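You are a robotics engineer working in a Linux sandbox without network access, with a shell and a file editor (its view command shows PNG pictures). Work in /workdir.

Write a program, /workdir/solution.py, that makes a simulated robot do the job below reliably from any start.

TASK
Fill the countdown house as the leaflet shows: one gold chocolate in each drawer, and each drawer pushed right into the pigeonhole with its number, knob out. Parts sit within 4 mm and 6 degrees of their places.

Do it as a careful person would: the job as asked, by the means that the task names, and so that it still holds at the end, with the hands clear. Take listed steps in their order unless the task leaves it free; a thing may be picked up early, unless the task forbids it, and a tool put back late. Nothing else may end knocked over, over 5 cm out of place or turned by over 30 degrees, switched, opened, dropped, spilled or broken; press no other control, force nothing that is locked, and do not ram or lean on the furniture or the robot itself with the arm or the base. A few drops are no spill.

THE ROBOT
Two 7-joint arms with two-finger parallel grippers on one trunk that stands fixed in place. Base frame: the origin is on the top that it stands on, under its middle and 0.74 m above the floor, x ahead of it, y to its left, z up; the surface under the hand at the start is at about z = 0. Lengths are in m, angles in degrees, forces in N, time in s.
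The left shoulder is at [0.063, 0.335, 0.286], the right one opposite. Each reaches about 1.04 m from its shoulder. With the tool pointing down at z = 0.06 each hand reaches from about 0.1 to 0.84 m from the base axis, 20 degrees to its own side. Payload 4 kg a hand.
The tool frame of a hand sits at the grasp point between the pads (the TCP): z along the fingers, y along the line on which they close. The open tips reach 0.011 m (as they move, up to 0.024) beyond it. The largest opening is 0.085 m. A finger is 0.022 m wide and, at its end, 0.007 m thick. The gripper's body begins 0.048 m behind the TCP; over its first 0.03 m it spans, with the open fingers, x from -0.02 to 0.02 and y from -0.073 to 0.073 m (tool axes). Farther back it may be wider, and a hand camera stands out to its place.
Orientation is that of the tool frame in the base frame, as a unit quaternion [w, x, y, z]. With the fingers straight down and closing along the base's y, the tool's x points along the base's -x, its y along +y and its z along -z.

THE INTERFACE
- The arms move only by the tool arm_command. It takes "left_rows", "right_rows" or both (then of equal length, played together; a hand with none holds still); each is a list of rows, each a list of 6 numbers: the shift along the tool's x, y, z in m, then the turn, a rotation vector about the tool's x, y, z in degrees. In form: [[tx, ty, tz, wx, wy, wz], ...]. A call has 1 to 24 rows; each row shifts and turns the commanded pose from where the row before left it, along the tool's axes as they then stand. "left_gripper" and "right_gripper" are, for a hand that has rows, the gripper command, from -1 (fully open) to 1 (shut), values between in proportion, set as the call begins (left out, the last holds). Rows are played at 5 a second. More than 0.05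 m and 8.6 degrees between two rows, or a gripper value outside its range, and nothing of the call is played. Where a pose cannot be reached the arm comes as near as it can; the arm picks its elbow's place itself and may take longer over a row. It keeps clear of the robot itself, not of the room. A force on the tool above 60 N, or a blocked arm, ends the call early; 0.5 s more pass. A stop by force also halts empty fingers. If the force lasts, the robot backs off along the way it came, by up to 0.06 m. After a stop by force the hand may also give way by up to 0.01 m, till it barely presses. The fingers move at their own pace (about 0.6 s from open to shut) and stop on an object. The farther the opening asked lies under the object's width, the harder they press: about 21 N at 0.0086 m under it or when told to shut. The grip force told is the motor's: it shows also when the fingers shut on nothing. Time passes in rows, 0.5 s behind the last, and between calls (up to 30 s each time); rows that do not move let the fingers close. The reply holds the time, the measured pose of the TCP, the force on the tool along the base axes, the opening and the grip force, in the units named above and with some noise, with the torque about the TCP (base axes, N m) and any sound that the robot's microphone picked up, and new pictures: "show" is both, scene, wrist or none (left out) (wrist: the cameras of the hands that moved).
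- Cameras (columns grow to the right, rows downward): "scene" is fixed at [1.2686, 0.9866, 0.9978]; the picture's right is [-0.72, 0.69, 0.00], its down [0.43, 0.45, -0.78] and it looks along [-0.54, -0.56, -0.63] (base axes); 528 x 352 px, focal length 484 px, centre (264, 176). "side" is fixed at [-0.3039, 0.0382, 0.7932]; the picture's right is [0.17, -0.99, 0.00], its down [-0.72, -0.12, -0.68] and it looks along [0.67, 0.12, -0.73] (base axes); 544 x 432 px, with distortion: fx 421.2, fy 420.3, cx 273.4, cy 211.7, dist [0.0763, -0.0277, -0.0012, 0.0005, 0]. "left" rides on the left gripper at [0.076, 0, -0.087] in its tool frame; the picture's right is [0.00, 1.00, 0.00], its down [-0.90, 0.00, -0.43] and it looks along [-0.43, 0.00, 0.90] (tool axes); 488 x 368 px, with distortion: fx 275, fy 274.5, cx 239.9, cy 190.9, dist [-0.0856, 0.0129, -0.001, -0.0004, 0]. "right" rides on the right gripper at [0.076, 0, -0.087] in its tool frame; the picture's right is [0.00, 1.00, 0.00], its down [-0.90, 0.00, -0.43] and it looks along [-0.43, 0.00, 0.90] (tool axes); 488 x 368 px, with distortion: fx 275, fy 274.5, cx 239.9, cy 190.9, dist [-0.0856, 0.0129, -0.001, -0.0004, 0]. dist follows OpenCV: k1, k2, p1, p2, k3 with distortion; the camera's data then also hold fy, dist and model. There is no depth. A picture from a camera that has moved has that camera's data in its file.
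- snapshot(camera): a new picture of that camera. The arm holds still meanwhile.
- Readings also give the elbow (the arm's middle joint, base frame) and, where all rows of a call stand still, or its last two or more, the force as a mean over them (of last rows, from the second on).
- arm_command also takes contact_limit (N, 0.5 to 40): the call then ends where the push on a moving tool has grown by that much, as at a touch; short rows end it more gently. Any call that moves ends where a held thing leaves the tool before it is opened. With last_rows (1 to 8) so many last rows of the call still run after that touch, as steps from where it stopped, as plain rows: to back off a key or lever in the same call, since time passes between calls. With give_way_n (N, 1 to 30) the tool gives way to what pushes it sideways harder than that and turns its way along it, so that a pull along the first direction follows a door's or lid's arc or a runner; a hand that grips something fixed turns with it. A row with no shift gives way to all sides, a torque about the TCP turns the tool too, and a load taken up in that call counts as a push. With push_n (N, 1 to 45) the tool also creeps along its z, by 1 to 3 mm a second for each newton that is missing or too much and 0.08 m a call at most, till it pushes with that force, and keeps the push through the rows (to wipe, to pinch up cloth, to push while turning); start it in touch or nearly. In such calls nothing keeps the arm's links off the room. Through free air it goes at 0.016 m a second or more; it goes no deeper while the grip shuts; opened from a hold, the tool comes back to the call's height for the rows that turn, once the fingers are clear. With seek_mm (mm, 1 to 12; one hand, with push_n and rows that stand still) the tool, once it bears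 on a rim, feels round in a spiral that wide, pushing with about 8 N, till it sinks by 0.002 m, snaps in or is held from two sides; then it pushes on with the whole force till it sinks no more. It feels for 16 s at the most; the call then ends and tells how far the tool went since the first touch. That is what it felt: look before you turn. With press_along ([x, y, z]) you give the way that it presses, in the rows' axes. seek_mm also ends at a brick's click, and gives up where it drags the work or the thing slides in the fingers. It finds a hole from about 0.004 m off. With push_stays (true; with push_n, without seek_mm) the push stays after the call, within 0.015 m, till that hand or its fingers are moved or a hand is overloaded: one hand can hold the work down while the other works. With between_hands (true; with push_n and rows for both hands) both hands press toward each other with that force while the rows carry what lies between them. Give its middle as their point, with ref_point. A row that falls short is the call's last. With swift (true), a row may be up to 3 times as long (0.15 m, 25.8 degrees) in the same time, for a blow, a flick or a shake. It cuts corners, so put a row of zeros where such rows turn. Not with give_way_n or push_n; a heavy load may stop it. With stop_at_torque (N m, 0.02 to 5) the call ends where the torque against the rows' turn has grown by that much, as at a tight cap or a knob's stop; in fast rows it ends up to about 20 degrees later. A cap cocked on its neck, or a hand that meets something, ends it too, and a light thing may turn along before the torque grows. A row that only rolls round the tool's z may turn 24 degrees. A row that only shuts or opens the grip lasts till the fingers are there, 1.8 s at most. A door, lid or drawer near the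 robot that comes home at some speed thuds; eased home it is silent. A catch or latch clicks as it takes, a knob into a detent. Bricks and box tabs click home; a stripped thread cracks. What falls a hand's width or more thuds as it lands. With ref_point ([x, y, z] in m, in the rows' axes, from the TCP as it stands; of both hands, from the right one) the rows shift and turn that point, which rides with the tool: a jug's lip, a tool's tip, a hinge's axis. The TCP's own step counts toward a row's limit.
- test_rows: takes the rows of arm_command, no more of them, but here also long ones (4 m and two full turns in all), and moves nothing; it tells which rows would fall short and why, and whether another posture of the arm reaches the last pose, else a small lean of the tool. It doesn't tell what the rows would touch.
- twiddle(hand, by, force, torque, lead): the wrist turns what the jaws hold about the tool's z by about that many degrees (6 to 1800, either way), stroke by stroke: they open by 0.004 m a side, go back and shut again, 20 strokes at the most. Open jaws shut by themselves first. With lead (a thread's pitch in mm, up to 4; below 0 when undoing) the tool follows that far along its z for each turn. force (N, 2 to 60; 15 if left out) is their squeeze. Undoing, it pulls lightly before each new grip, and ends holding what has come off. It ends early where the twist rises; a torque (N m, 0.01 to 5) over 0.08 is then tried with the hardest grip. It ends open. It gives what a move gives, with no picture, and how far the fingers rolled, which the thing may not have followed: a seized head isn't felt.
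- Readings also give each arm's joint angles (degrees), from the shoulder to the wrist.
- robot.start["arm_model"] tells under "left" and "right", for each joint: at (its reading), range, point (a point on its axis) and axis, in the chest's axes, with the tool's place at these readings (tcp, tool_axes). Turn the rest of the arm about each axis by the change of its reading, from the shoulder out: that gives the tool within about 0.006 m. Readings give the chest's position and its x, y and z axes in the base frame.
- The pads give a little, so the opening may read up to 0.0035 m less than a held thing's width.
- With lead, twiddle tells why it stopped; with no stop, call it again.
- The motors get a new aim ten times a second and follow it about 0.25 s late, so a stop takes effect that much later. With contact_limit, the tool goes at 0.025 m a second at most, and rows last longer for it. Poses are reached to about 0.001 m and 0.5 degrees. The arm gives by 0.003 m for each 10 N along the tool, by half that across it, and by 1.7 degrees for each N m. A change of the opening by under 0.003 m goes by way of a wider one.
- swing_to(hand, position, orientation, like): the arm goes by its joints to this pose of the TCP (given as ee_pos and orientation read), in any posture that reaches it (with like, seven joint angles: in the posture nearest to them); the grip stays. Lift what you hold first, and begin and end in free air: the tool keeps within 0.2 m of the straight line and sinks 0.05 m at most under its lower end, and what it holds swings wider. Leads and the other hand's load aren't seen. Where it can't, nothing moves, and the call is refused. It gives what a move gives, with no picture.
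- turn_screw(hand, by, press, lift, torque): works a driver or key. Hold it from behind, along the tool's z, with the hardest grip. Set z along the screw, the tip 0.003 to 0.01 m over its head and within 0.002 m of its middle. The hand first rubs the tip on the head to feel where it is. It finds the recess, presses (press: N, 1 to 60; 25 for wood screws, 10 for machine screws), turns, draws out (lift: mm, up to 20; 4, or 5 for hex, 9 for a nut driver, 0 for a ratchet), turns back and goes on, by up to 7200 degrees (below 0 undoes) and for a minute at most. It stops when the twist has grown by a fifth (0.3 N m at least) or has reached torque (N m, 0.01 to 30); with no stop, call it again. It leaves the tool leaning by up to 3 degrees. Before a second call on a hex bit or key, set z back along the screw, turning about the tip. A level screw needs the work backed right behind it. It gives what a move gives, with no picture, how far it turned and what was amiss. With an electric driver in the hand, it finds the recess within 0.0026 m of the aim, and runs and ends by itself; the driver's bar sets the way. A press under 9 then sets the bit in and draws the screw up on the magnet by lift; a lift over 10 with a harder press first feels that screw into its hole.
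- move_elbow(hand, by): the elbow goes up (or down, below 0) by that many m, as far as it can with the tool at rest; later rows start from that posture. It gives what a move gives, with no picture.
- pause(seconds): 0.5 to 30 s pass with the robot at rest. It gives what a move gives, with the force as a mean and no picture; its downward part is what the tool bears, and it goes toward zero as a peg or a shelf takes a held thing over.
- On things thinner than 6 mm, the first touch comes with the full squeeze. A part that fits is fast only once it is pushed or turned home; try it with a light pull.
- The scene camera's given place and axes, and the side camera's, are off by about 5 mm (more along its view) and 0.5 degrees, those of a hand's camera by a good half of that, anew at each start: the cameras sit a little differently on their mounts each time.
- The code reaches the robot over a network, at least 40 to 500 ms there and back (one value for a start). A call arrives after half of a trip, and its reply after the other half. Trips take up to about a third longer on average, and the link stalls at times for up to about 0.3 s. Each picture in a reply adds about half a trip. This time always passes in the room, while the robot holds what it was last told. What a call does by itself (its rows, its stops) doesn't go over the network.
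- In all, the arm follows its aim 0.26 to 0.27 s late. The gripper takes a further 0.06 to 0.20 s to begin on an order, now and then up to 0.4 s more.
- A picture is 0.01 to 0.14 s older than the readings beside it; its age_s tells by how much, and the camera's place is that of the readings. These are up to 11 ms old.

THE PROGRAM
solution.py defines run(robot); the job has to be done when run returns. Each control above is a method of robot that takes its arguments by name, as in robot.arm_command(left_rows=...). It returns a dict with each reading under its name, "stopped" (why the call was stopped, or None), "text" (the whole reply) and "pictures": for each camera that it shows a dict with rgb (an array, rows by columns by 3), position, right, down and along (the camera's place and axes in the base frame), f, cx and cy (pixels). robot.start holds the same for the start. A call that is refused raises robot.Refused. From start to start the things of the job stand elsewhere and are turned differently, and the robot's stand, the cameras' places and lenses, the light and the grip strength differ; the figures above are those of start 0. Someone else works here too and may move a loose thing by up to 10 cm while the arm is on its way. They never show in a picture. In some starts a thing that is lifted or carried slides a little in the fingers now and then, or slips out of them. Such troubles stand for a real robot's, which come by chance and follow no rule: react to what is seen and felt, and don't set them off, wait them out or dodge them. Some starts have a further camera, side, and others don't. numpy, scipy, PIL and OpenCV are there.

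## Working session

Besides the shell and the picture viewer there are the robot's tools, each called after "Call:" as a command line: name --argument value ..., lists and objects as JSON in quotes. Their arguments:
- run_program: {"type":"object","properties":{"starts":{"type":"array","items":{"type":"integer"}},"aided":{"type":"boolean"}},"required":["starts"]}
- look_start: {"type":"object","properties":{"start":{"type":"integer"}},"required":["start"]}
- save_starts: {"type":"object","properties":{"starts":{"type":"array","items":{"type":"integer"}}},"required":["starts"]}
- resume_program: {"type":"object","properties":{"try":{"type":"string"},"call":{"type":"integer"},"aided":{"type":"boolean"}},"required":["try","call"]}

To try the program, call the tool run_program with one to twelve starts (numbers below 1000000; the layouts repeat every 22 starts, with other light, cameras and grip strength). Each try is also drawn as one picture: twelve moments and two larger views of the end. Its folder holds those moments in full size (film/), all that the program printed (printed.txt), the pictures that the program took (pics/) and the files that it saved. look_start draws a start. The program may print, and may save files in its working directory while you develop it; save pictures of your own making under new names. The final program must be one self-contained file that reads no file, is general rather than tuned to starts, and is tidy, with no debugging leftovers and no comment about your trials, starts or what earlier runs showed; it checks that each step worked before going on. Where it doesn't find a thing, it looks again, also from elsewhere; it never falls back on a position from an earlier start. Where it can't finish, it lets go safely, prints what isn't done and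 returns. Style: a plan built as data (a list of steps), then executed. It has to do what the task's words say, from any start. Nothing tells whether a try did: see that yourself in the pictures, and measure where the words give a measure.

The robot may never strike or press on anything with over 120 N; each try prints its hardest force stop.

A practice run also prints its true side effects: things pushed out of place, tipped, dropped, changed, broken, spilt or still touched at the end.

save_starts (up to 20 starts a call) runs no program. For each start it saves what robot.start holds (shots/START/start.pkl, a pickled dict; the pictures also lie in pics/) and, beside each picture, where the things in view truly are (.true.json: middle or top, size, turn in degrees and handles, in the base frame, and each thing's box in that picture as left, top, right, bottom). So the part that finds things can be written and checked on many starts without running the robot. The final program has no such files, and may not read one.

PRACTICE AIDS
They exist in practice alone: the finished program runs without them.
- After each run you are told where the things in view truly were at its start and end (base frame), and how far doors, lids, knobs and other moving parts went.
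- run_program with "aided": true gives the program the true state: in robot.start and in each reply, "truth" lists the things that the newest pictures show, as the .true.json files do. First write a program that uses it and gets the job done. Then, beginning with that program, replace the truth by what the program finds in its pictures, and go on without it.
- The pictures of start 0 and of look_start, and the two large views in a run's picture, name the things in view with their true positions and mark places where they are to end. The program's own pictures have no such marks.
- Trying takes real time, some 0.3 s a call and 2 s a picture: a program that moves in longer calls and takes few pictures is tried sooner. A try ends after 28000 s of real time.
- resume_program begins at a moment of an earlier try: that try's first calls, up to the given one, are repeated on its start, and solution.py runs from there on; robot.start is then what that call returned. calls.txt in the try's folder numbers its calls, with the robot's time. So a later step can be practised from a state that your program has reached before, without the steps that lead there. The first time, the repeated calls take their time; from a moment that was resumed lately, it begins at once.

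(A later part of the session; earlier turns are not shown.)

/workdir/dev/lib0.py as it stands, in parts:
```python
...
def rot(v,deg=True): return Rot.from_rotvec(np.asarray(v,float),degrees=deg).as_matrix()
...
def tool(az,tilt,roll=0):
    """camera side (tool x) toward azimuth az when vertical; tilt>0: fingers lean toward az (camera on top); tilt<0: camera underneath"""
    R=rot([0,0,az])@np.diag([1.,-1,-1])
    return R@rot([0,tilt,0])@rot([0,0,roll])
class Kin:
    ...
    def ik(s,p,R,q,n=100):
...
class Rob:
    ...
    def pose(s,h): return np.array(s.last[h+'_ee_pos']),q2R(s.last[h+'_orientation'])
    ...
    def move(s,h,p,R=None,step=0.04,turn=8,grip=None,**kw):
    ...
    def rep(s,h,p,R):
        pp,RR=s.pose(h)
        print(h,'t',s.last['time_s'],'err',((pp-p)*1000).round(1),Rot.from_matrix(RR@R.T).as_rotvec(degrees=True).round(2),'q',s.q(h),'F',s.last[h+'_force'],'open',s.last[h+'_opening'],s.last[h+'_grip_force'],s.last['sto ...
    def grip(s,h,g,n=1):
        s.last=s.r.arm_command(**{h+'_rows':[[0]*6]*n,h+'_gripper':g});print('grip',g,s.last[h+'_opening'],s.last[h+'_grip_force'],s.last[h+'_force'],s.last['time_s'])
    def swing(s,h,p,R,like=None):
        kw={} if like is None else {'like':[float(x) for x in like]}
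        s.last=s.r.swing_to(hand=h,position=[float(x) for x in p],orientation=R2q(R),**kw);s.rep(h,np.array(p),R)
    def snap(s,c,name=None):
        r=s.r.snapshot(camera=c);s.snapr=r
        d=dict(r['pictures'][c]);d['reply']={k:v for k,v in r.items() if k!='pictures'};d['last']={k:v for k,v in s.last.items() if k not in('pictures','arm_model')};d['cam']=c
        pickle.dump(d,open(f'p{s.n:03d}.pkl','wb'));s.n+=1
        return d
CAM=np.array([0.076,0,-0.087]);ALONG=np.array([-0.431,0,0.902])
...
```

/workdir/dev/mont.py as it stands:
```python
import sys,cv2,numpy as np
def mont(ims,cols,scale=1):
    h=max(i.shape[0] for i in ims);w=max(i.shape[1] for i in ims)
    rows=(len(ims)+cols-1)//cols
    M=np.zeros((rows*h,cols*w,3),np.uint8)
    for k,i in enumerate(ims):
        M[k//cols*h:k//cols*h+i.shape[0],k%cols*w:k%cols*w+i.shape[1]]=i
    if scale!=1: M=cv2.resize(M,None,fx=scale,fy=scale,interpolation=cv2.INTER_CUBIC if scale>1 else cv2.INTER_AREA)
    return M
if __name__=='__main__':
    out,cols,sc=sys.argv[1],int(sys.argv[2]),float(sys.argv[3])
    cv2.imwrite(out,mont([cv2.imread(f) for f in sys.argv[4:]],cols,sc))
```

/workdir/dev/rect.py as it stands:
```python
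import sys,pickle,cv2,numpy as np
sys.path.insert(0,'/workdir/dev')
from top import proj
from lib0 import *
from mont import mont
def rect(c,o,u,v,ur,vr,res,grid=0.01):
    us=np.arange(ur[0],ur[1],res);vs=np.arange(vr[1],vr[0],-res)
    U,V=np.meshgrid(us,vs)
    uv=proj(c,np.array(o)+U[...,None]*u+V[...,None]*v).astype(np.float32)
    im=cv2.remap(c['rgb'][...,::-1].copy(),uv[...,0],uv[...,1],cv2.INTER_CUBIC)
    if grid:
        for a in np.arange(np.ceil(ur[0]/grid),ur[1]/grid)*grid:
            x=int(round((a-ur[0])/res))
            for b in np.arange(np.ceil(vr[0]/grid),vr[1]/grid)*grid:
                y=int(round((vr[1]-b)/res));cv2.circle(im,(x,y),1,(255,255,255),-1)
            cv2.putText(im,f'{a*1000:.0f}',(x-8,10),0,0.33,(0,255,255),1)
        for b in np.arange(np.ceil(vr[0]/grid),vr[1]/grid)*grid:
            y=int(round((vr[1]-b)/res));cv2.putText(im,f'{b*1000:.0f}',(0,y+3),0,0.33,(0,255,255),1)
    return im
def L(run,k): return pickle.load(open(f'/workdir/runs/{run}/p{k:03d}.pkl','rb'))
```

View /workdir/dev/a.png

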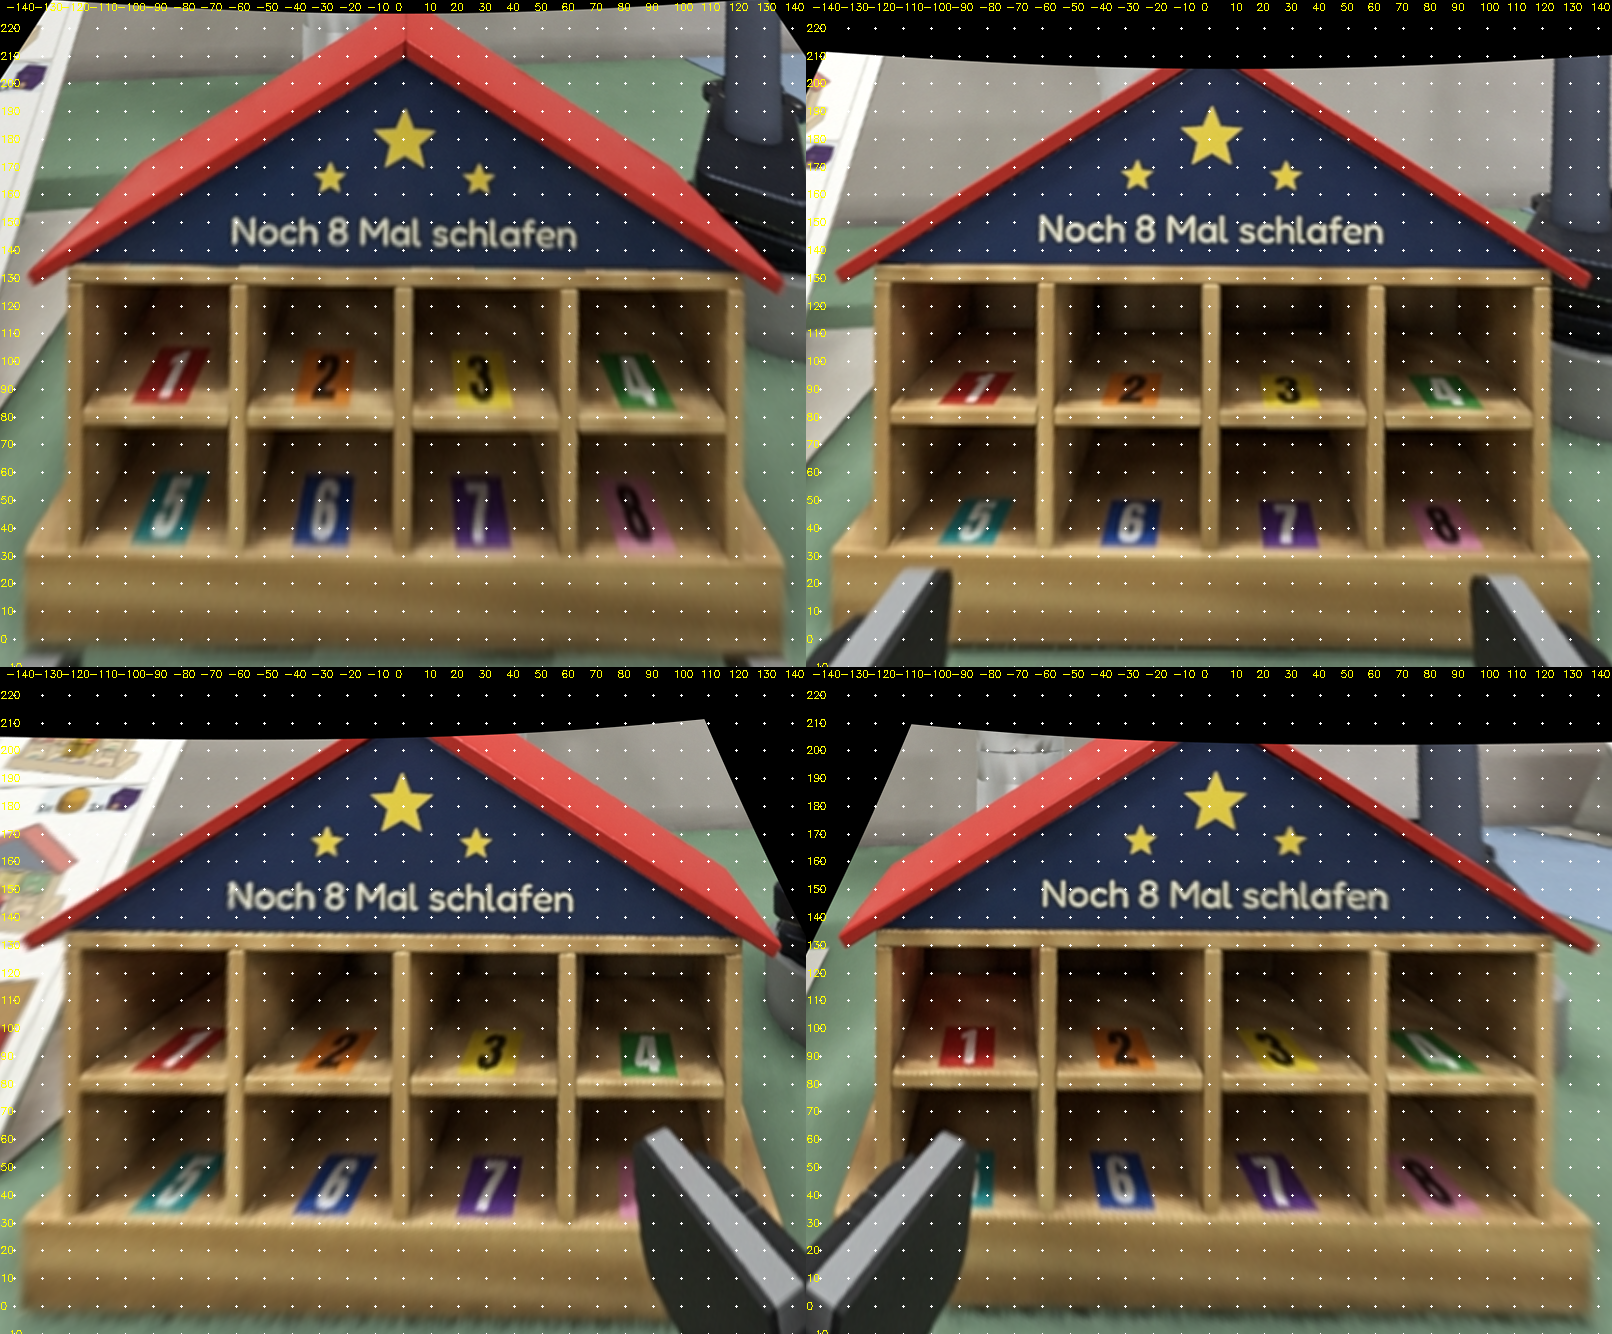

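View /workdir/dev/b.png

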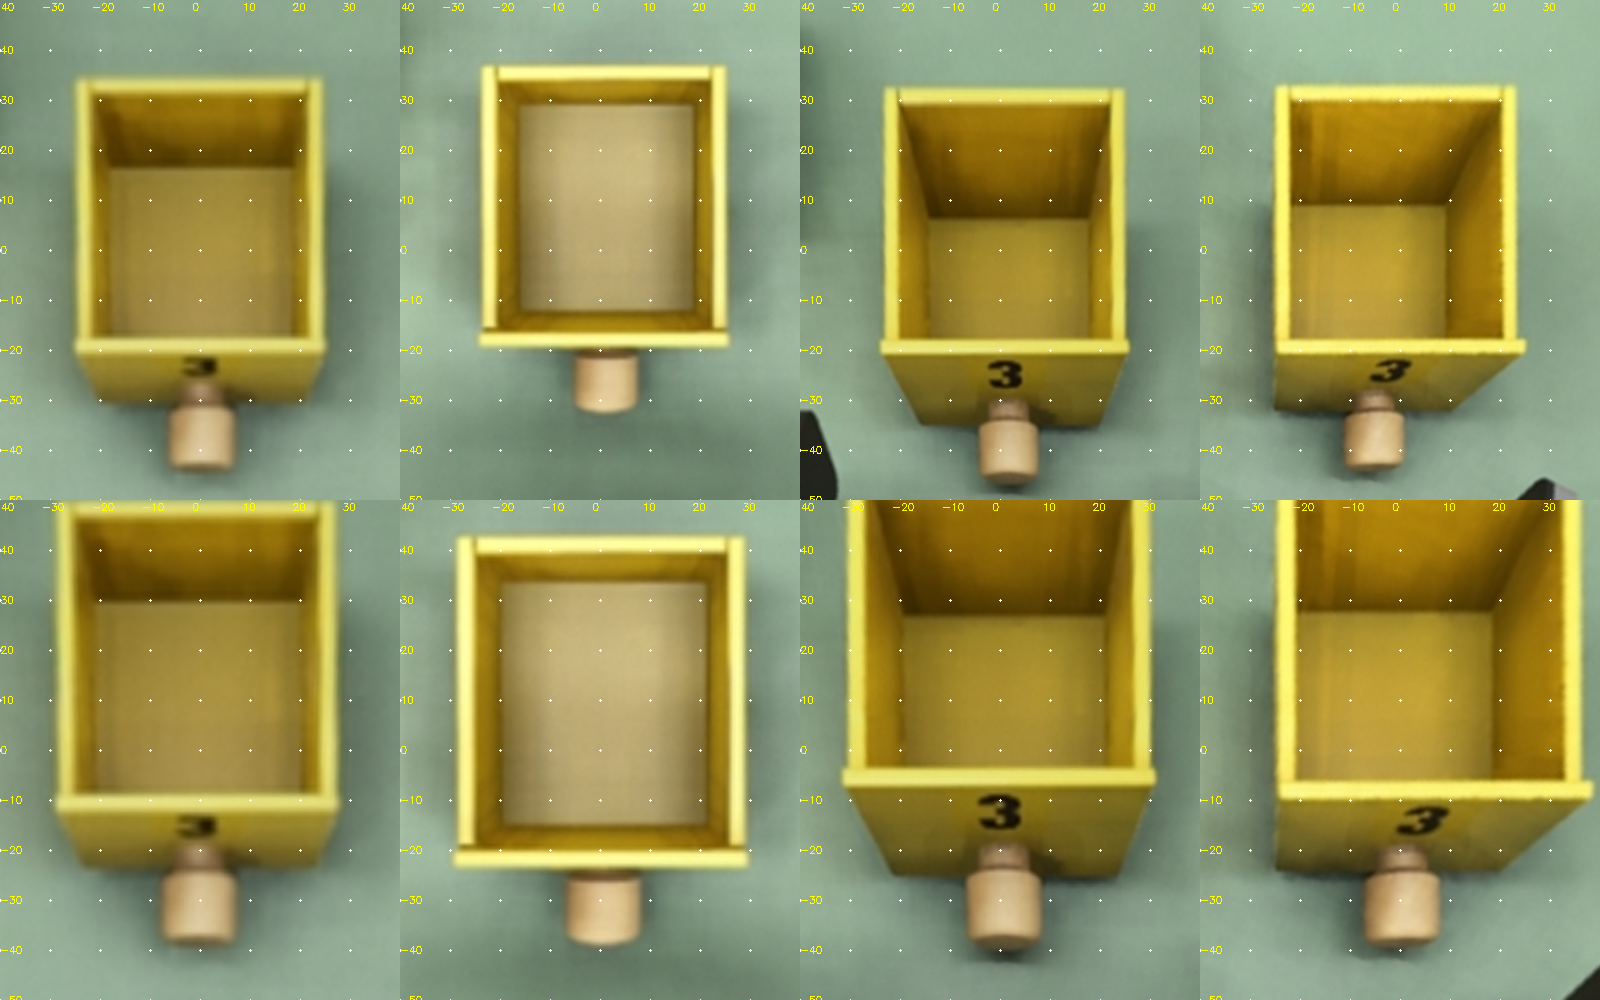

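```bash
cd /workdir; cat > dev/e2.py <<'E'
def seeds(r,h,p,R):
    best=None
    sh=r.kin[h].pt[1];w=p-R[:,2]*0.31-sh
    for q7 in(-120,0,120):
        q=r.kin[h].ik(p,R,[-np.degrees(np.arctan2(w[1],w[0])),30,0,80,0,70,q7])
        if q is not None:
            c=abs(q[2])+abs(q[4])*0.3+max(0,abs(q[6])-150)
            if best is None or c<best[0]:best=(c,q)
    return None if best is None else best[1]
def run(robot):
    r=Rob(robot)
    def go(h,p,R):
        p=np.array(p,float)
        q=seeds(r,h,p,R);print('ik',q)
        if q is None: return
        try: r.swing(h,p,R,q)
        except robot.Refused as e: print(e)
    # leaflet
    Lc=np.array([0.42,-0.47,0.14])
    for d in (-0.09,0.07):
        R=tool(45,-30);t=Lc+np.array([0.707,-0.707,0])*d
        go('right',t-R@ALONG*0.27-R@CAM,R);r.snap('right')
    # hand pictures
    go('right',[0.45,-0.3,0.42],tool(0,20))
    P=np.array([0.45,0.05,0.27])
    go('left',P,tool(0,0))
    R=tool(75,90+25.5);go('right',P+[0,0,0.1]-R@ALONG*0.30-R@CAM,R);r.snap('right')
    r.move('left',P,tool(-15,0));r.snap('right')
    r.move('left',P,tool(-105,0));r.snap('right')
    r.move('left',P,tool(75,0));r.move('left',P,tool(75,0));r.snap('right')
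    R=tool(75,90+25.5);r.move('right',P+[0,0,0.02]-R@ALONG*0.2-R@CAM,R)
    for g in (-1,-0.4,0.45,0.7):
        r.grip('left',g,3);r.snap('right')
    r.move('left',P,tool(-15,0));r.snap('right')
    r.move('right',r.pose('right')[0]+[0,-0.1,0.05])
    go('right',[0.32,-0.36,0.45],tool(0,0))
    # grip the yellow drawer by the knob
    h='left';z=np.array([0,0,1.])
    D=np.array([0.454,-0.072,0]);yaw=137;n=rot([0,0,yaw])@np.array([0,-1,0])
    R=tool(yaw+90,55)
    tip=D+n*(0.0195+0.007)+z*0.014;p=tip-R[:,2]*0.023
    r.grip(h,0.2)
    go(h,p+z*0.2,R)
    r.move(h,p-R[:,2]*0.04);r.snap(h)
    r.move(h,p,step=0.01)
    for k in range(3):
        r.last=robot.pause(seconds=0.5);r.rep(h,p,R)
    r.move(h,p);r.snap(h);r.snap('scene');r.snap('side')
    r.grip(h,1);r.rep(h,p,R);r.snap(h);print(r.last['text'])
    r.move(h,p+z*0.01,step=0.005);r.snap(h);print([t for t in r.snapr['truth'] if 'yellow' in t['name']])
    H=np.array([0.224,-0.126,0]);yaw=128;n=rot([0,0,yaw])@np.array([0,-1,0]);u=rot([0,0,yaw])@np.array([1,0,0])
    R=tool(yaw+90,55)
    home=H+n*(0.048+0.007)+u*0.0295+z*(0.014+0.082)-R[:,2]*0.023
    r.move(h,home+n*0.075+z*0.003,R,step=0.02);r.snap(h);print([t for t in r.snapr['truth'] if 'yellow' in t['name']])
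    r.move(h,home+n*0.06+z*0.003,R,step=0.02);r.snap(h)
    r.move(h,home+n*0.01+z*0.002,R,step=0.005,contact_limit=3);r.snap(h);print(r.last['text'])
    r.move(h,home-n*0.008+z*0.001,R,step=0.001,contact_limit=2.5);r.snap(h);print(r.last['text'],r.snapr['truth'])
    r.snap('scene');r.snap('side')
    r.grip(h,0.4);r.move(h,home+n*0.075,R,step=0.02);r.snap(h);print(r.snapr['truth'])
E
cat dev/lib0.py dev/e2.py > solution.py
```

```text
(no output)
```

Call:
run_program --starts '[1]' --aided true

```text
start 1: the program ran to its end; ended at 72 s after 57 calls; force stops 0; side effects: none; picture: runs/004_start1/film.png
truly, at the start (base frame, m): countdown house middle [0.224, -0.126, 0.109], turned 128.0 degrees; red little drawer middle [0.569, -0.312, 0.021], turned 138.0 degrees; gold chocolate middle [0.316, 0.136, 0.015], turned 125.0 degrees; orange little drawer middle [0.616, -0.12, 0.021], turned 132.0 degrees; gold chocolate middle [0.285, 0.18, 0.015], turned 165.0 degrees; yellow little drawer middle [0.454, -0.072, 0.021], turned 137.0 degrees; gold chocolate middle [0.253, 0.224, 0.015], turned -155.0 degrees; green little drawer middle [0.778, -0.282, 0.021], turned 131.0 degrees; gold chocolate middle [0.222, 0.268, 0.015], turned -115.0 degrees; teal little drawer middle [0.483, -0.17, 0.021], turned 134.0 degrees; gold chocolate middle [0.27, 0.103, 0.015], turned -75.0 degrees; blue little drawer middle [0.534, -0.241, 0.021], turned 127.0 degrees; gold chocolate middle [0.239, 0.147, 0.015], turned -35.0 degrees; purple little drawer middle [0.684, -0.18, 0.021], turned 127.0 degrees; gold chocolate middle [0.208, 0.191, 0.015], turned 5.0 degrees; pink little drawer middle [0.697, -0.393, 0.021], turned 114.0 degrees
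truly, at the end (base frame, m): countdown house middle [0.224, -0.126, 0.109], turned 128.0 degrees; red little drawer middle [0.569, -0.312, 0.021], turned 138.0 degrees; gold chocolate middle [0.316, 0.136, 0.015], turned 125.0 degrees; orange little drawer middle [0.616, -0.12, 0.021], turned 132.0 degrees; gold chocolate middle [0.285, 0.18, 0.015], turned 165.0 degrees; yellow little drawer middle [0.305, -0.032, 0.034], turned 132.0 degrees; gold chocolate middle [0.253, 0.224, 0.015], turned -155.0 degrees; green little drawer middle [0.778, -0.282, 0.021], turned 131.0 degrees; gold chocolate middle [0.222, 0.268, 0.015], turned -115.0 degrees; teal little drawer middle [0.483, -0.17, 0.021], turned 134.0 degrees; gold chocolate middle [0.27, 0.103, 0.015], turned -75.0 degrees; blue little drawer middle [0.534, -0.241, 0.021], turned 127.0 degrees; gold chocolate middle [0.239, 0.147, 0.015], turned -35.0 degrees; purple little drawer middle [0.684, -0.18, 0.021], turned 127.0 degrees; gold chocolate middle [0.208, 0.191, 0.015], turned 5.0 degrees; pink little drawer middle [0.697, -0.393, 0.021], turned 114.0 degrees
err [0.5 0.1 0.7] [ 0.   -0.02  0.18] q [  9.8  53.1 -19.1  95.5 -35.4  66.7 140.8] F [-0.6, -0.1, 0.4] open 0.0252 0.1 None
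[{'name': 'countdown house', 'centre': [0.224, -0.126, 0.109], 'size': [0.268, 0.107, 0.218], 'yaw': 128.0, 'tilt': 0, 'foot_top_z': [0.0, 0.218]}, {'name': 'red little drawer', 'centre': [0.569, -0.312, 0.021], 'size': [0.05, 0.075, 0.042], 'yaw': 138.0, 'tilt': 0, 'foot_top_z': [0.0, 0.042]}, {'name': 'gold chocolate', 'centre': [0.316, 0.136, 0.015], 'size': [0.024, 0.024, 0.021], 'yaw': 125.0, 'tilt': 0, 'foot_top_z': [0.004, 0.025]}, {'name': 'orange little drawer', 'centre': [0.616, -0.12, 0.021], 'size': [0.05, 0.075, 0.042], 'yaw': 132.0, 'tilt': 0, 'foot_top_z': [0.0, 0.042]}, {'name': 'gold chocolate', 'centre': [0.285, 0.18, 0.015], 'size': [0.024, 0.024, 0.021], 'yaw': 165.0, 'tilt': 0, 'foot_top_z': [0.004, 0.025]}, {'name': 'yellow little drawer', 'centre': [0.302, -0.029, 0.032], 'size': [0.05, 0.075, 0.042], 'yaw': 132.0, 'tilt': 131, 'foot_top_z': [-0.012, 0.076]}, {'name': 'gold chocolate', 'centre': [0.253, 0.224, 0.015], 'size': [0.024, 0.024, 0.021], 'yaw': -155.0, 'tilt': 0, 'foot_top_z': [0.004, 0.025]}, {'name': 'green little drawer', 'centre': [0.778, -0.282, 0.021], 'size': [0.05, 0.075, 0.042], 'yaw': 131.0, 'tilt': 0, 'foot_top_z': [0.0, 0.042]}, {'name': 'gold chocolate', 'centre': [0.222, 0.268, 0.015], 'size': [0.024, 0.024, 0.021], 'yaw': -115.0, 'tilt': 0, 'foot_top_z': [0.004, 0.025]}, {'name': 'teal little drawer', 'centre': [0.483, -0.17, 0.021], 'size': [0.05, 0.075, 0.042], 'yaw': 134.0, 'tilt': 0, 'foot_top_z': [0.0, 0.042]}, {'name': 'gold chocolate', 'centre': [0.27, 0.103, 0.015], 'size': [0.024, 0.024, 0.021], 'yaw': -75.0, 'tilt': 0, 'foot_top_z': [0.004, 0.025]}, {'name': 'blue little drawer', 'centre': [0.534, -0.241, 0.021], 'size': [0.05, 0.075, 0.042], 'yaw': 127.0, 'tilt': 0, 'foot_top_z': [0.0, 0.042]}, {'name': 'gold chocolate',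 'centre': [0.239, 0.147, 0.015], 'size': [0.024, 0.024, 0.021], 'yaw': -35.0, 'tilt': 0, 'foot_top_z': [0.004, 0.025]}, {'name': 'purple little drawer', 'centre': [0.684, -0.18, 0.021], 'size': [0.05, 0.075, 0.042], 'yaw': 127.0, 'tilt': 0, 'foot_top_z': [0.0, 0.042]}, {'name': 'gold chocolate', 'centre': [0.208, 0.191, 0.015], 'size': [0.024, 0.024, 0.021], 'yaw': 5.0, 'tilt': 0, 'foot_top_z': [0.004, 0.025]}, {'name': 'pink little drawer', 'centre': [0.697, -0.393, 0.021], 'size': [0.05, 0.075, 0.042], 'yaw': 114.0, 'tilt': 0, 'foot_top_z': [0.0, 0.042]}]
```

```bash
cd /workdir; cut -c1-230 runs/004_start1/printed.txt | grep -v "^right_\|^chest\|elbow\|joint angles\|orientation\|^ik"; cat > dev/pm.py <<'E'
import sys;sys.path.insert(0,'/workdir/dev')
from rect import *
out,cols,sc,run=sys.argv[1],int(sys.argv[2]),float(sys.argv[3]),sys.argv[4]
cv2.imwrite(out,mont([L(run,int(k))['rgb'][...,::-1] for k in sys.argv[5:]],cols,sc))
E
python3 dev/pm.py dev/a.png 3 1 004_start1 11 12 13 15 16 17 18 19 20 21 22 23; python3 dev/pm.py dev/b.png 3 1.1 004_start1 2 3 4 5 6 7 8 9 10
```

```text
  93.77933476  24.30056835]
right t 6.9 err [ 0.1 -0.2 -0.9] [-0.03  0.11  0.04] q [  5.9  30.9 -11.4  83.3  19.4  93.7  24.5] F [0.0, -0.1, -0.2] open 0.0854 0.0 None
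 43.27626004]
right t 8.9 err [-0.4 -0.3 -0.1] [ 0.18  0.04 -0.25] q [ -2.   44.   -4.   58.1  23.1 100.   43. ] F [-0.3, 0.4, -0.2] open 0.0854 0.1 None
 -6.52699453]
right t 12.3 err [-0.2 -0.2 -0.1] [-0.09  0.19 -0.13] q [ 3.8 -3.7 -1.8 92.7  2.  71.3 -6. ] F [1.5, 0.8, -0.2] open 0.0854 0.1 None
  73.92774363 -32.25248987]
left t 22.1 err [-0.2 -0.2  0.3] [ 0.    0.11 -0.11] q [ 41.7  25.1   9.6  81.2  -4.3  74.2 -31.8] F [-0.4, 0.1, 0.0] open 0.0854 0.1 None
  105.93091974 -165.28932777]
it found no way there; nothing moved
left t 23.3 err [-0.3  1.  -0.3] [ 0.07 -0.36  0.18] q [ 39.7  24.7   6.2  81.8  -2.5  73.4 -18.5] F [-0.1, 0.2, -0.2] open 0.0854 0.1 None
left t 26.4 err [ 0.4 -0.5 -0.1] [-0.14  0.18 -0.27] q [ 26.1  26.1 -14.6  80.5   6.4  74.2  64.2] F [-0.2, -0.3, 0.4] open 0.0854 0.1 None
left t 31.7 err [-2.1 -0.9 -1.6] [-0.11 -0.23 18.32] q [   2.8   71.1 -116.    80.5   74.   117.5  175.2] F [-0.8, -0.3, -0.8] open 0.0854 0.0 None
left t 32.5 err [-3.2 -0.8 -1.5] [ 0.03 -0.41 17.75] q [   2.8   71.1 -115.9   80.7   73.9  117.5  175.4] F [0.3, 0.2, -0.9] open 0.0854 0.2 None
right t 35.5 err [  11.5 -137.3   84.3] [-32.04  41.68 -29.08] q [ 96.7 -47.9  62.7 145.  -56.5 -19.1  75.1] F [-0.5, 0.1, 0.2] open 0.0854 0.0 None
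grip -1 0.0854 0.1 [0.8, -0.1, -0.3] 36.7
grip -0.4 0.0594 0.2 [-0.1, -0.5, 0.4] 38.4
grip 0.45 0.0233 0.1 [0.5, -0.2, 0.0] 40.1
grip 0.7 0.0126 0.0 [-0.3, 0.0, 0.3] 41.8
left t 42.6 err [-3.2 -0.8 -1.7] [ -0.3   -0.23 107.75] q [   2.8   71.1 -115.9   80.7   73.8  117.5  175.4] F [0.5, 0.4, 0.4] open 0.0126 0.1 None
right t 43.8 err [  0.7  85.7 -41.9] [0. 0. 0.] q [ 90.1 -45.9  62.4 143.4 -59.8 -11.7  79.7] F [-0.6, 0.3, 0.1] open 0.0854 0.1 stopped in row 2 (right hand): the arm was blocked (upper arm on something outside); the commanded po
 100.1791723    6.06838273]
right t 46.1 err [125.7 194.6 -78.2] [ 36.71 -58.93  23.94] q [ 93.7 -45.6  62.  141.1 -58.8 -11.6  78.3] F [0.8, -0.5, -0.9] open 0.0854 0.0 stopped (right hand): the arm was blocked (upper arm on something outside); the commande
grip 0.2 0.0343 0.0 [0.2, 0.6, -0.3] 47.2
  90.41911035 119.79046039]
left t 53.6 err [0.4 0.4 0.2] [-0.13 -0.03 -0.29] q [ 10.1  55.1 -15.9  60.1 -37.   90.3 119.4] F [0.4, -0.6, 0.2] open 0.0343 0.1 None
left t 55.2 err [ 0.2 -0.1 -0.5] [-0.03  0.21  0.39] q [  8.5  71.8 -14.   58.1 -34.5  82.  131.5] F [-0.3, -0.4, -0.1] open 0.0343 0.0 None
left t 56.8 err [-0.9 -0.6 -0.4] [ 0.11 -0.01 -0.09] q [ 10.4  72.4 -14.9  62.3 -35.3  76.4 132.6] F [0.2, -0.4, 0.0] open 0.0343 0.0 None
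left t 57.8 err [-0.4 -0.3 -0.2] [0.08 0.01 0.14] q [ 10.4  72.4 -14.9  62.4 -35.3  76.4 132.7] F [-0.2, -0.6, -0.1] open 0.0343 0.0 None
left t 58.9 err [-0.4 -0.2 -0.3] [0.08 0.01 0.14] q [ 10.4  72.4 -14.9  62.4 -35.3  76.4 132.7] F [0.9, -0.2, 0.6] open 0.0343 0.0 None
left t 60.0 err [-0.4 -0.3 -0.3] [0.08 0.01 0.14] q [ 10.4  72.4 -14.9  62.4 -35.3  76.4 132.7] F [-0.6, -0.5, 0.1] open 0.0343 0.0 None
left t 60.8 err [-0.3 -0.2  0.7] [0. 0. 0.] q [ 10.4  72.3 -14.9  62.4 -35.3  76.4 132.6] F [-0.2, 0.1, -0.2] open 0.0343 0.0 None
grip 1 0.0145 30.6 [-0.3, 0.8, 0.3] 62.2
left t 62.2 err [-0.3 -0.2  0.7] [0.08 0.01 0.14] q [ 10.4  72.3 -14.9  62.4 -35.3  76.4 132.6] F [-0.3, 0.8, 0.3] open 0.0145 30.6 None
time_s: 62.2
left_ee_pos: [0.4846, -0.039, 0.0279]
left_force: [-0.3, 0.8, 0.3]
left_mean force: [0.12, 0.22, 0.06]
left_moment: [-0.04, 0.0, -0.01]
left_opening: 0.0145
left_grip_force: 30.6
left joints allow a turn about the tool's z of: [90.0, -320.0]
hardest press of base, trunk or arm so far: 66 N
stops so far: 2
left t 63.3 err [-0.2  0.8  0.3] [-0.05 -0.02 -0.09] q [ 10.2  71.2 -15.1  62.9 -35.2  76.8 132.2] F [-0.7, -0.3, -0.9] open 0.0145 30.6 None
[{'name': 'yellow little drawer', 'centre': [0.454, -0.071, 0.031], 'size': [0.05, 0.075, 0.042], 'yaw': 137.0, 'tilt': 0, 'foot_top_z': [0.01, 0.052]}]
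left t 66.1 err [-0.6  0.1 -0.9] [-0.07  0.   -0.21] q [ 10.1  52.9 -18.7  95.5 -35.5  67.2 141.1] F [-0.8, 0.1, 0.3] open 0.0145 30.3 None
[{'name': 'yellow little drawer', 'centre': [0.286, -0.039, 0.104], 'size': [0.05, 0.075, 0.042], 'yaw': 128.0, 'tilt': 0, 'foot_top_z': [0.083, 0.126]}]
left t 67.0 err [ 0.3  0.2 -0.3] [-0.04 -0.04  0.33] q [ 10.9  52.3 -19.5  97.2 -36.6  65.1 140.8] F [0.7, 0.4, 0.3] open 0.0145 30.9 None
left t 68.1 err [39.9 30.5  0.4] [0.1  0.01 0.13] q [ 10.9  52.5 -19.6  97.  -36.5  65.1 140.6] F [0.4, -0.3, 0.1] open 0.0145 30.4 stopped in row 2 (left hand): the force on the tool changed by as much as was asked; the commanded
time_s: 68.1
left_ee_pos: [0.3118, -0.0206, 0.1116]
left_force: [0.4, -0.3, 0.1]
left_moment: [-0.03, -0.01, 0.0]
left_opening: 0.0145
left_grip_force: 30.4
left joints allow a turn about the tool's z of: [120.0, -340.0]
hardest press of base, trunk or arm so far: 66 N
stops so far: 2
stopped in row 2 (left hand): the force on the tool changed by as much as was asked; the commanded pose now lies on the row's line, as far along as the tool got
left t 69.5 err [53.6 41.1  1.4] [-0.05 -0.04  0.09] q [ 11.   52.5 -19.7  97.  -36.5  65.1 140.6] F [0.5, 0.0, -0.8] open 0.0145 30.6 stopped in row 3 (left hand): the force on the tool changed by as much as was asked; the comman
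time_s: 69.5
left_ee_pos: [0.3113, -0.0211, 0.1116]
left_force: [0.5, 0.0, -0.8]
left_moment: [0.01, 0.05, 0.03]
left_opening: 0.0145
left_grip_force: 30.6
left joints allow a turn about the tool's z of: [120.0, -340.0]
hardest press of base, trunk or arm so far: 66 N
stops so far: 2
stopped in row 3 (left hand): the force on the tool changed by as much as was asked; the commanded pose now lies on the row's line, as far along as the tool got [{'name': 'countdown house', 'centre': [0.224, -0.126, 0.109], 'size'
grip 0.4 0.0252 0.0 [0.2, -0.1, 0.2] 70.9
left t 71.7 err [0.5 0.1 0.7] [ 0.   -0.02  0.18] q [  9.8  53.1 -19.1  95.5 -35.4  66.7 140.8] F [-0.6, -0.1, 0.4] open 0.0252 0.1 None
[{'name': 'countdown house', 'centre': [0.224, -0.126, 0.109], 'size': [0.268, 0.107, 0.218], 'yaw': 128.0, 'tilt': 0, 'foot_top_z': [0.0, 0.218]}, {'name': 'red little drawer', 'centre': [0.569, -0.312, 0.021], 'size': [0.05, 0.0
```

View /workdir/dev/a.png

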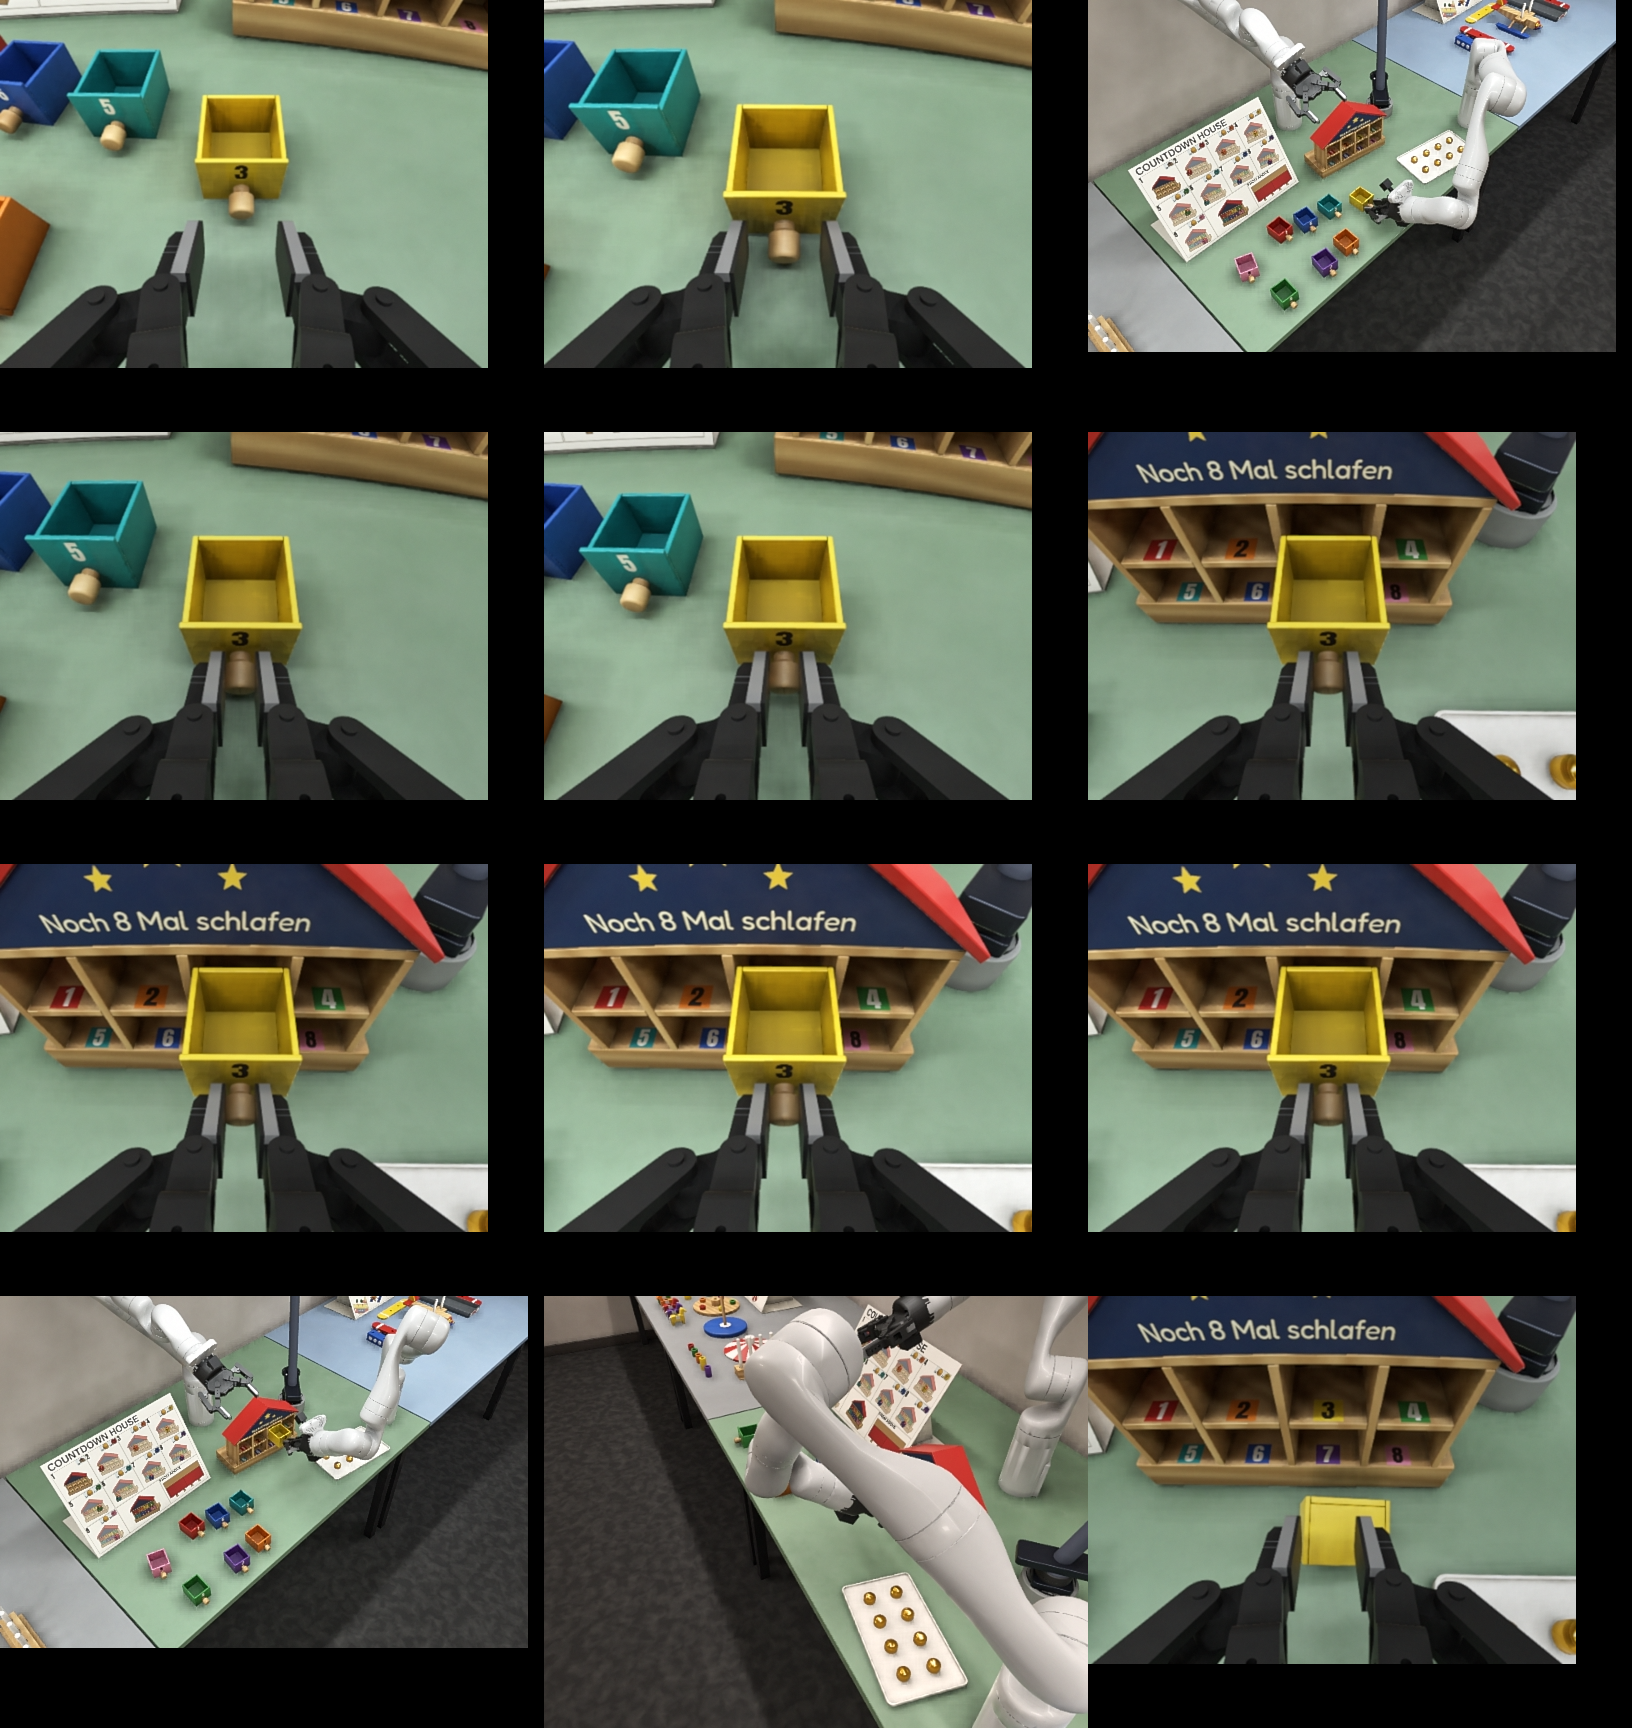

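View /workdir/dev/b.png

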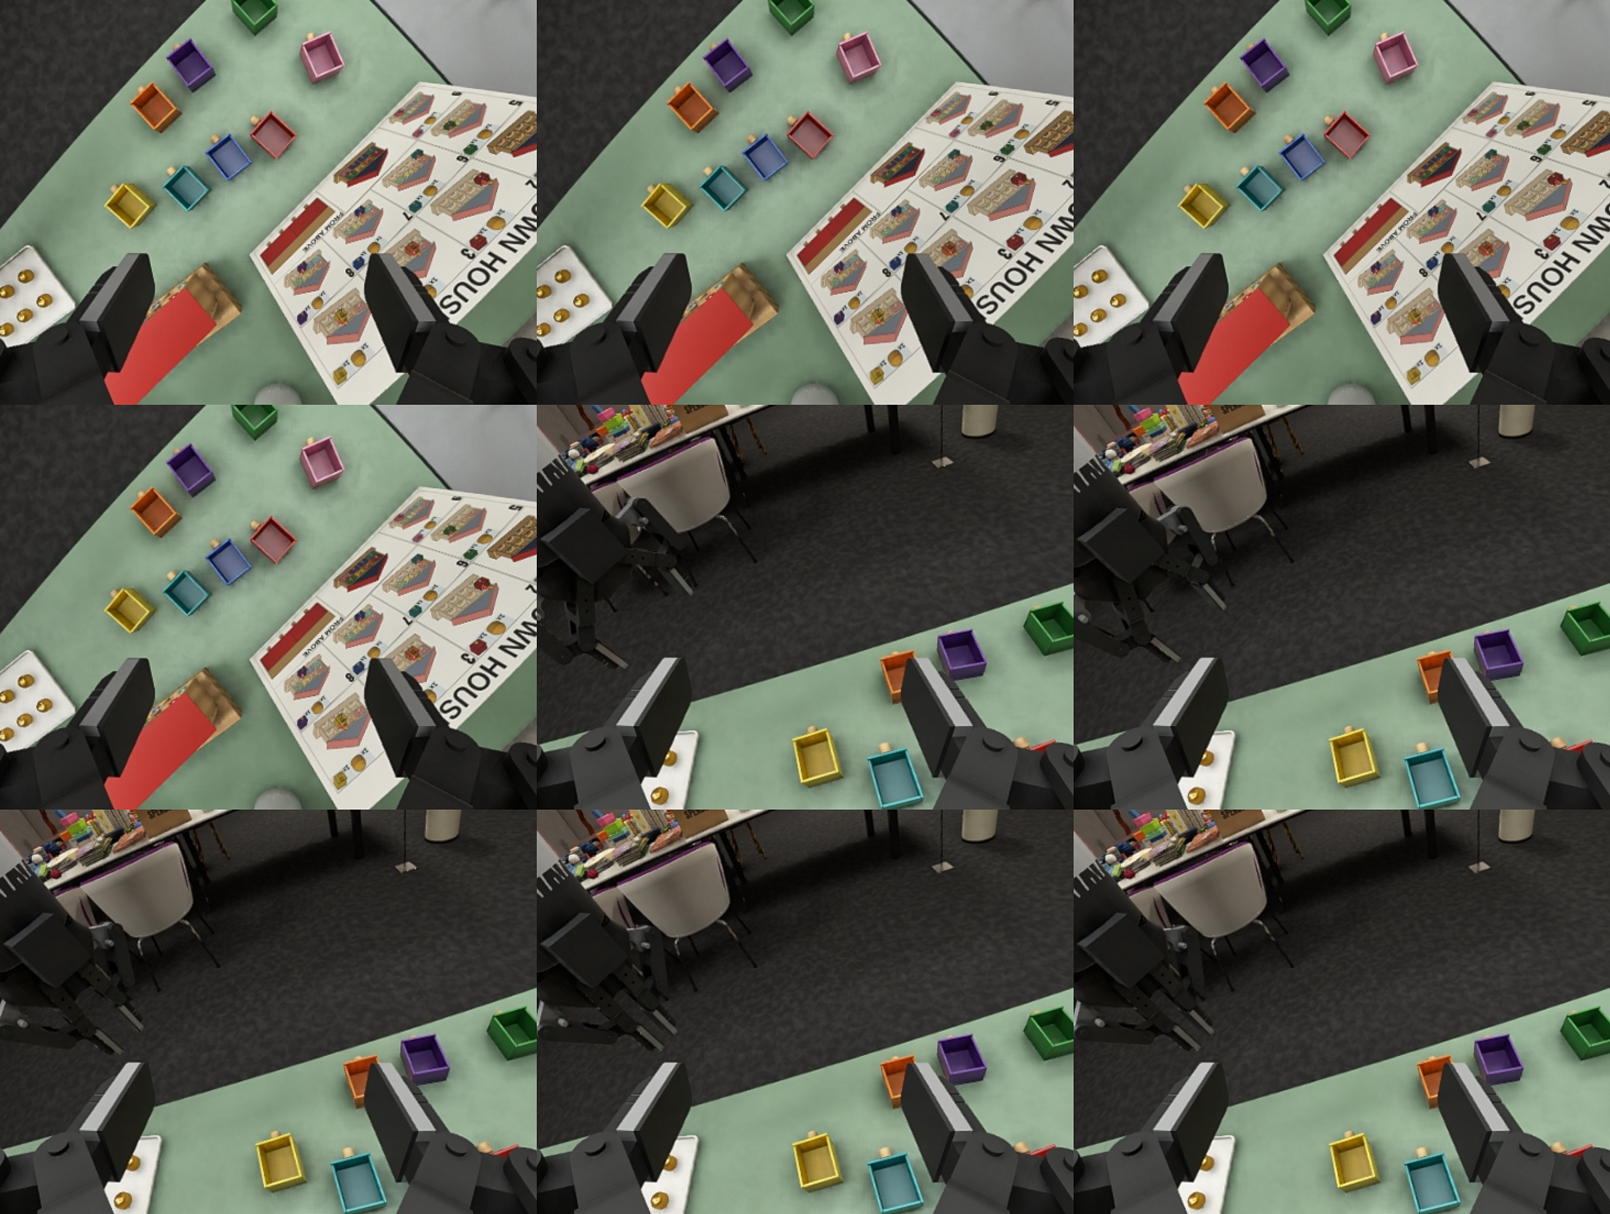

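```bash
cd /workdir; cat > dev/e3.py <<'E'
def seeds(r,h,p,R):
    best=None
    sh=r.kin[h].pt[1];w=p-R[:,2]*0.31-sh
    for q7 in(-120,0,120):
        q=r.kin[h].ik(p,R,[-np.degrees(np.arctan2(w[1],w[0])),30,0,80,0,70,q7])
        if q is not None:
            c=abs(q[2])+abs(q[4])*0.3+max(0,abs(q[6])-150)
            if best is None or c<best[0]:best=(c,q)
    return None if best is None else best[1]
def run(robot):
    r=Rob(robot)
    def go(h,p,R):
        p=np.array(p,float)
        q=seeds(r,h,p,R)
        if q is None: print('no ik');return
        try: r.swing(h,p,R,q)
        except robot.Refused as e: print(e)
    P=np.array([0.52,0.06,0.2])
    go('left',P+[0,0.1,0.1],tool(-90,90));r.move('left',P)
    R=tool(90,25.5);go('right',P+[0,0.09,0]-R@ALONG*0.3-R@CAM,R);r.snap('right')
    r.move('left',P,tool(-90,90,90));r.snap('right')
    r.grip('left',0.4,3);r.snap('right');r.grip('left',-1,3)
    r.move('left',P,tool(-90,90,0));r.move('left',P,tool(-90,90,-90));r.snap('right')
    r.move('left',P,tool(-90,90,0))
    r.move('right',P+[0,-0.0,0]-R@ALONG*0.2-R@CAM,R)
    for g in (-1,-0.4,0.42,0.7):
        r.grip('left',g,3);r.snap('right')
    r.move('left',P,tool(-90,90,90));r.snap('right')
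    r.move('right',[0.45,-0.25,0.4]);r.snap('scene');r.snap('side')
    # how poses are reached
    h='left'
    r.move(h,[0.5,0.2,0.25],tool(-90,30));r.last=robot.pause(seconds=1);p0,R0=r.pose(h);c=np.zeros(3)
    for d in [(0,0,0),(1,0,0),(1,0,0),(-1,0,0),(0,0,1),(0,0,-1),(0,.5,0),(0,.5,0),(0,-1,0),(20,0,0),(0,0,0),(-20,0,0),(0,0,0),(0,30,0),(0,0,0),(0,-30,0),(0,0,0),(0,0,30),(0,0,0),(0,0,-30),(0,0,0)]:
        r.last=robot.arm_command(left_rows=[[*(np.array(d)/1000),0,0,0]]);c+=d
        p,R=r.pose(h);print(d,(R0.T@(p-p0)*1000-c).round(1),Rot.from_matrix(R0.T@R).as_rotvec(degrees=True).round(2),r.last['time_s'])
    # leaflet
    Lc=np.array([0.25,-0.42,0.14])
    for d in (-0.09,0.09):
        R=tool(0,-25);t=Lc+np.array([0,1,0])*d
        go('right',t-R@ALONG*0.3-R@CAM,R);r.snap('right')
E
cat dev/lib0.py dev/e3.py > solution.py;  python3 dev/pm.py dev/c.png 2 1.7 004_start1 0 1
```

```text
(no output)
```

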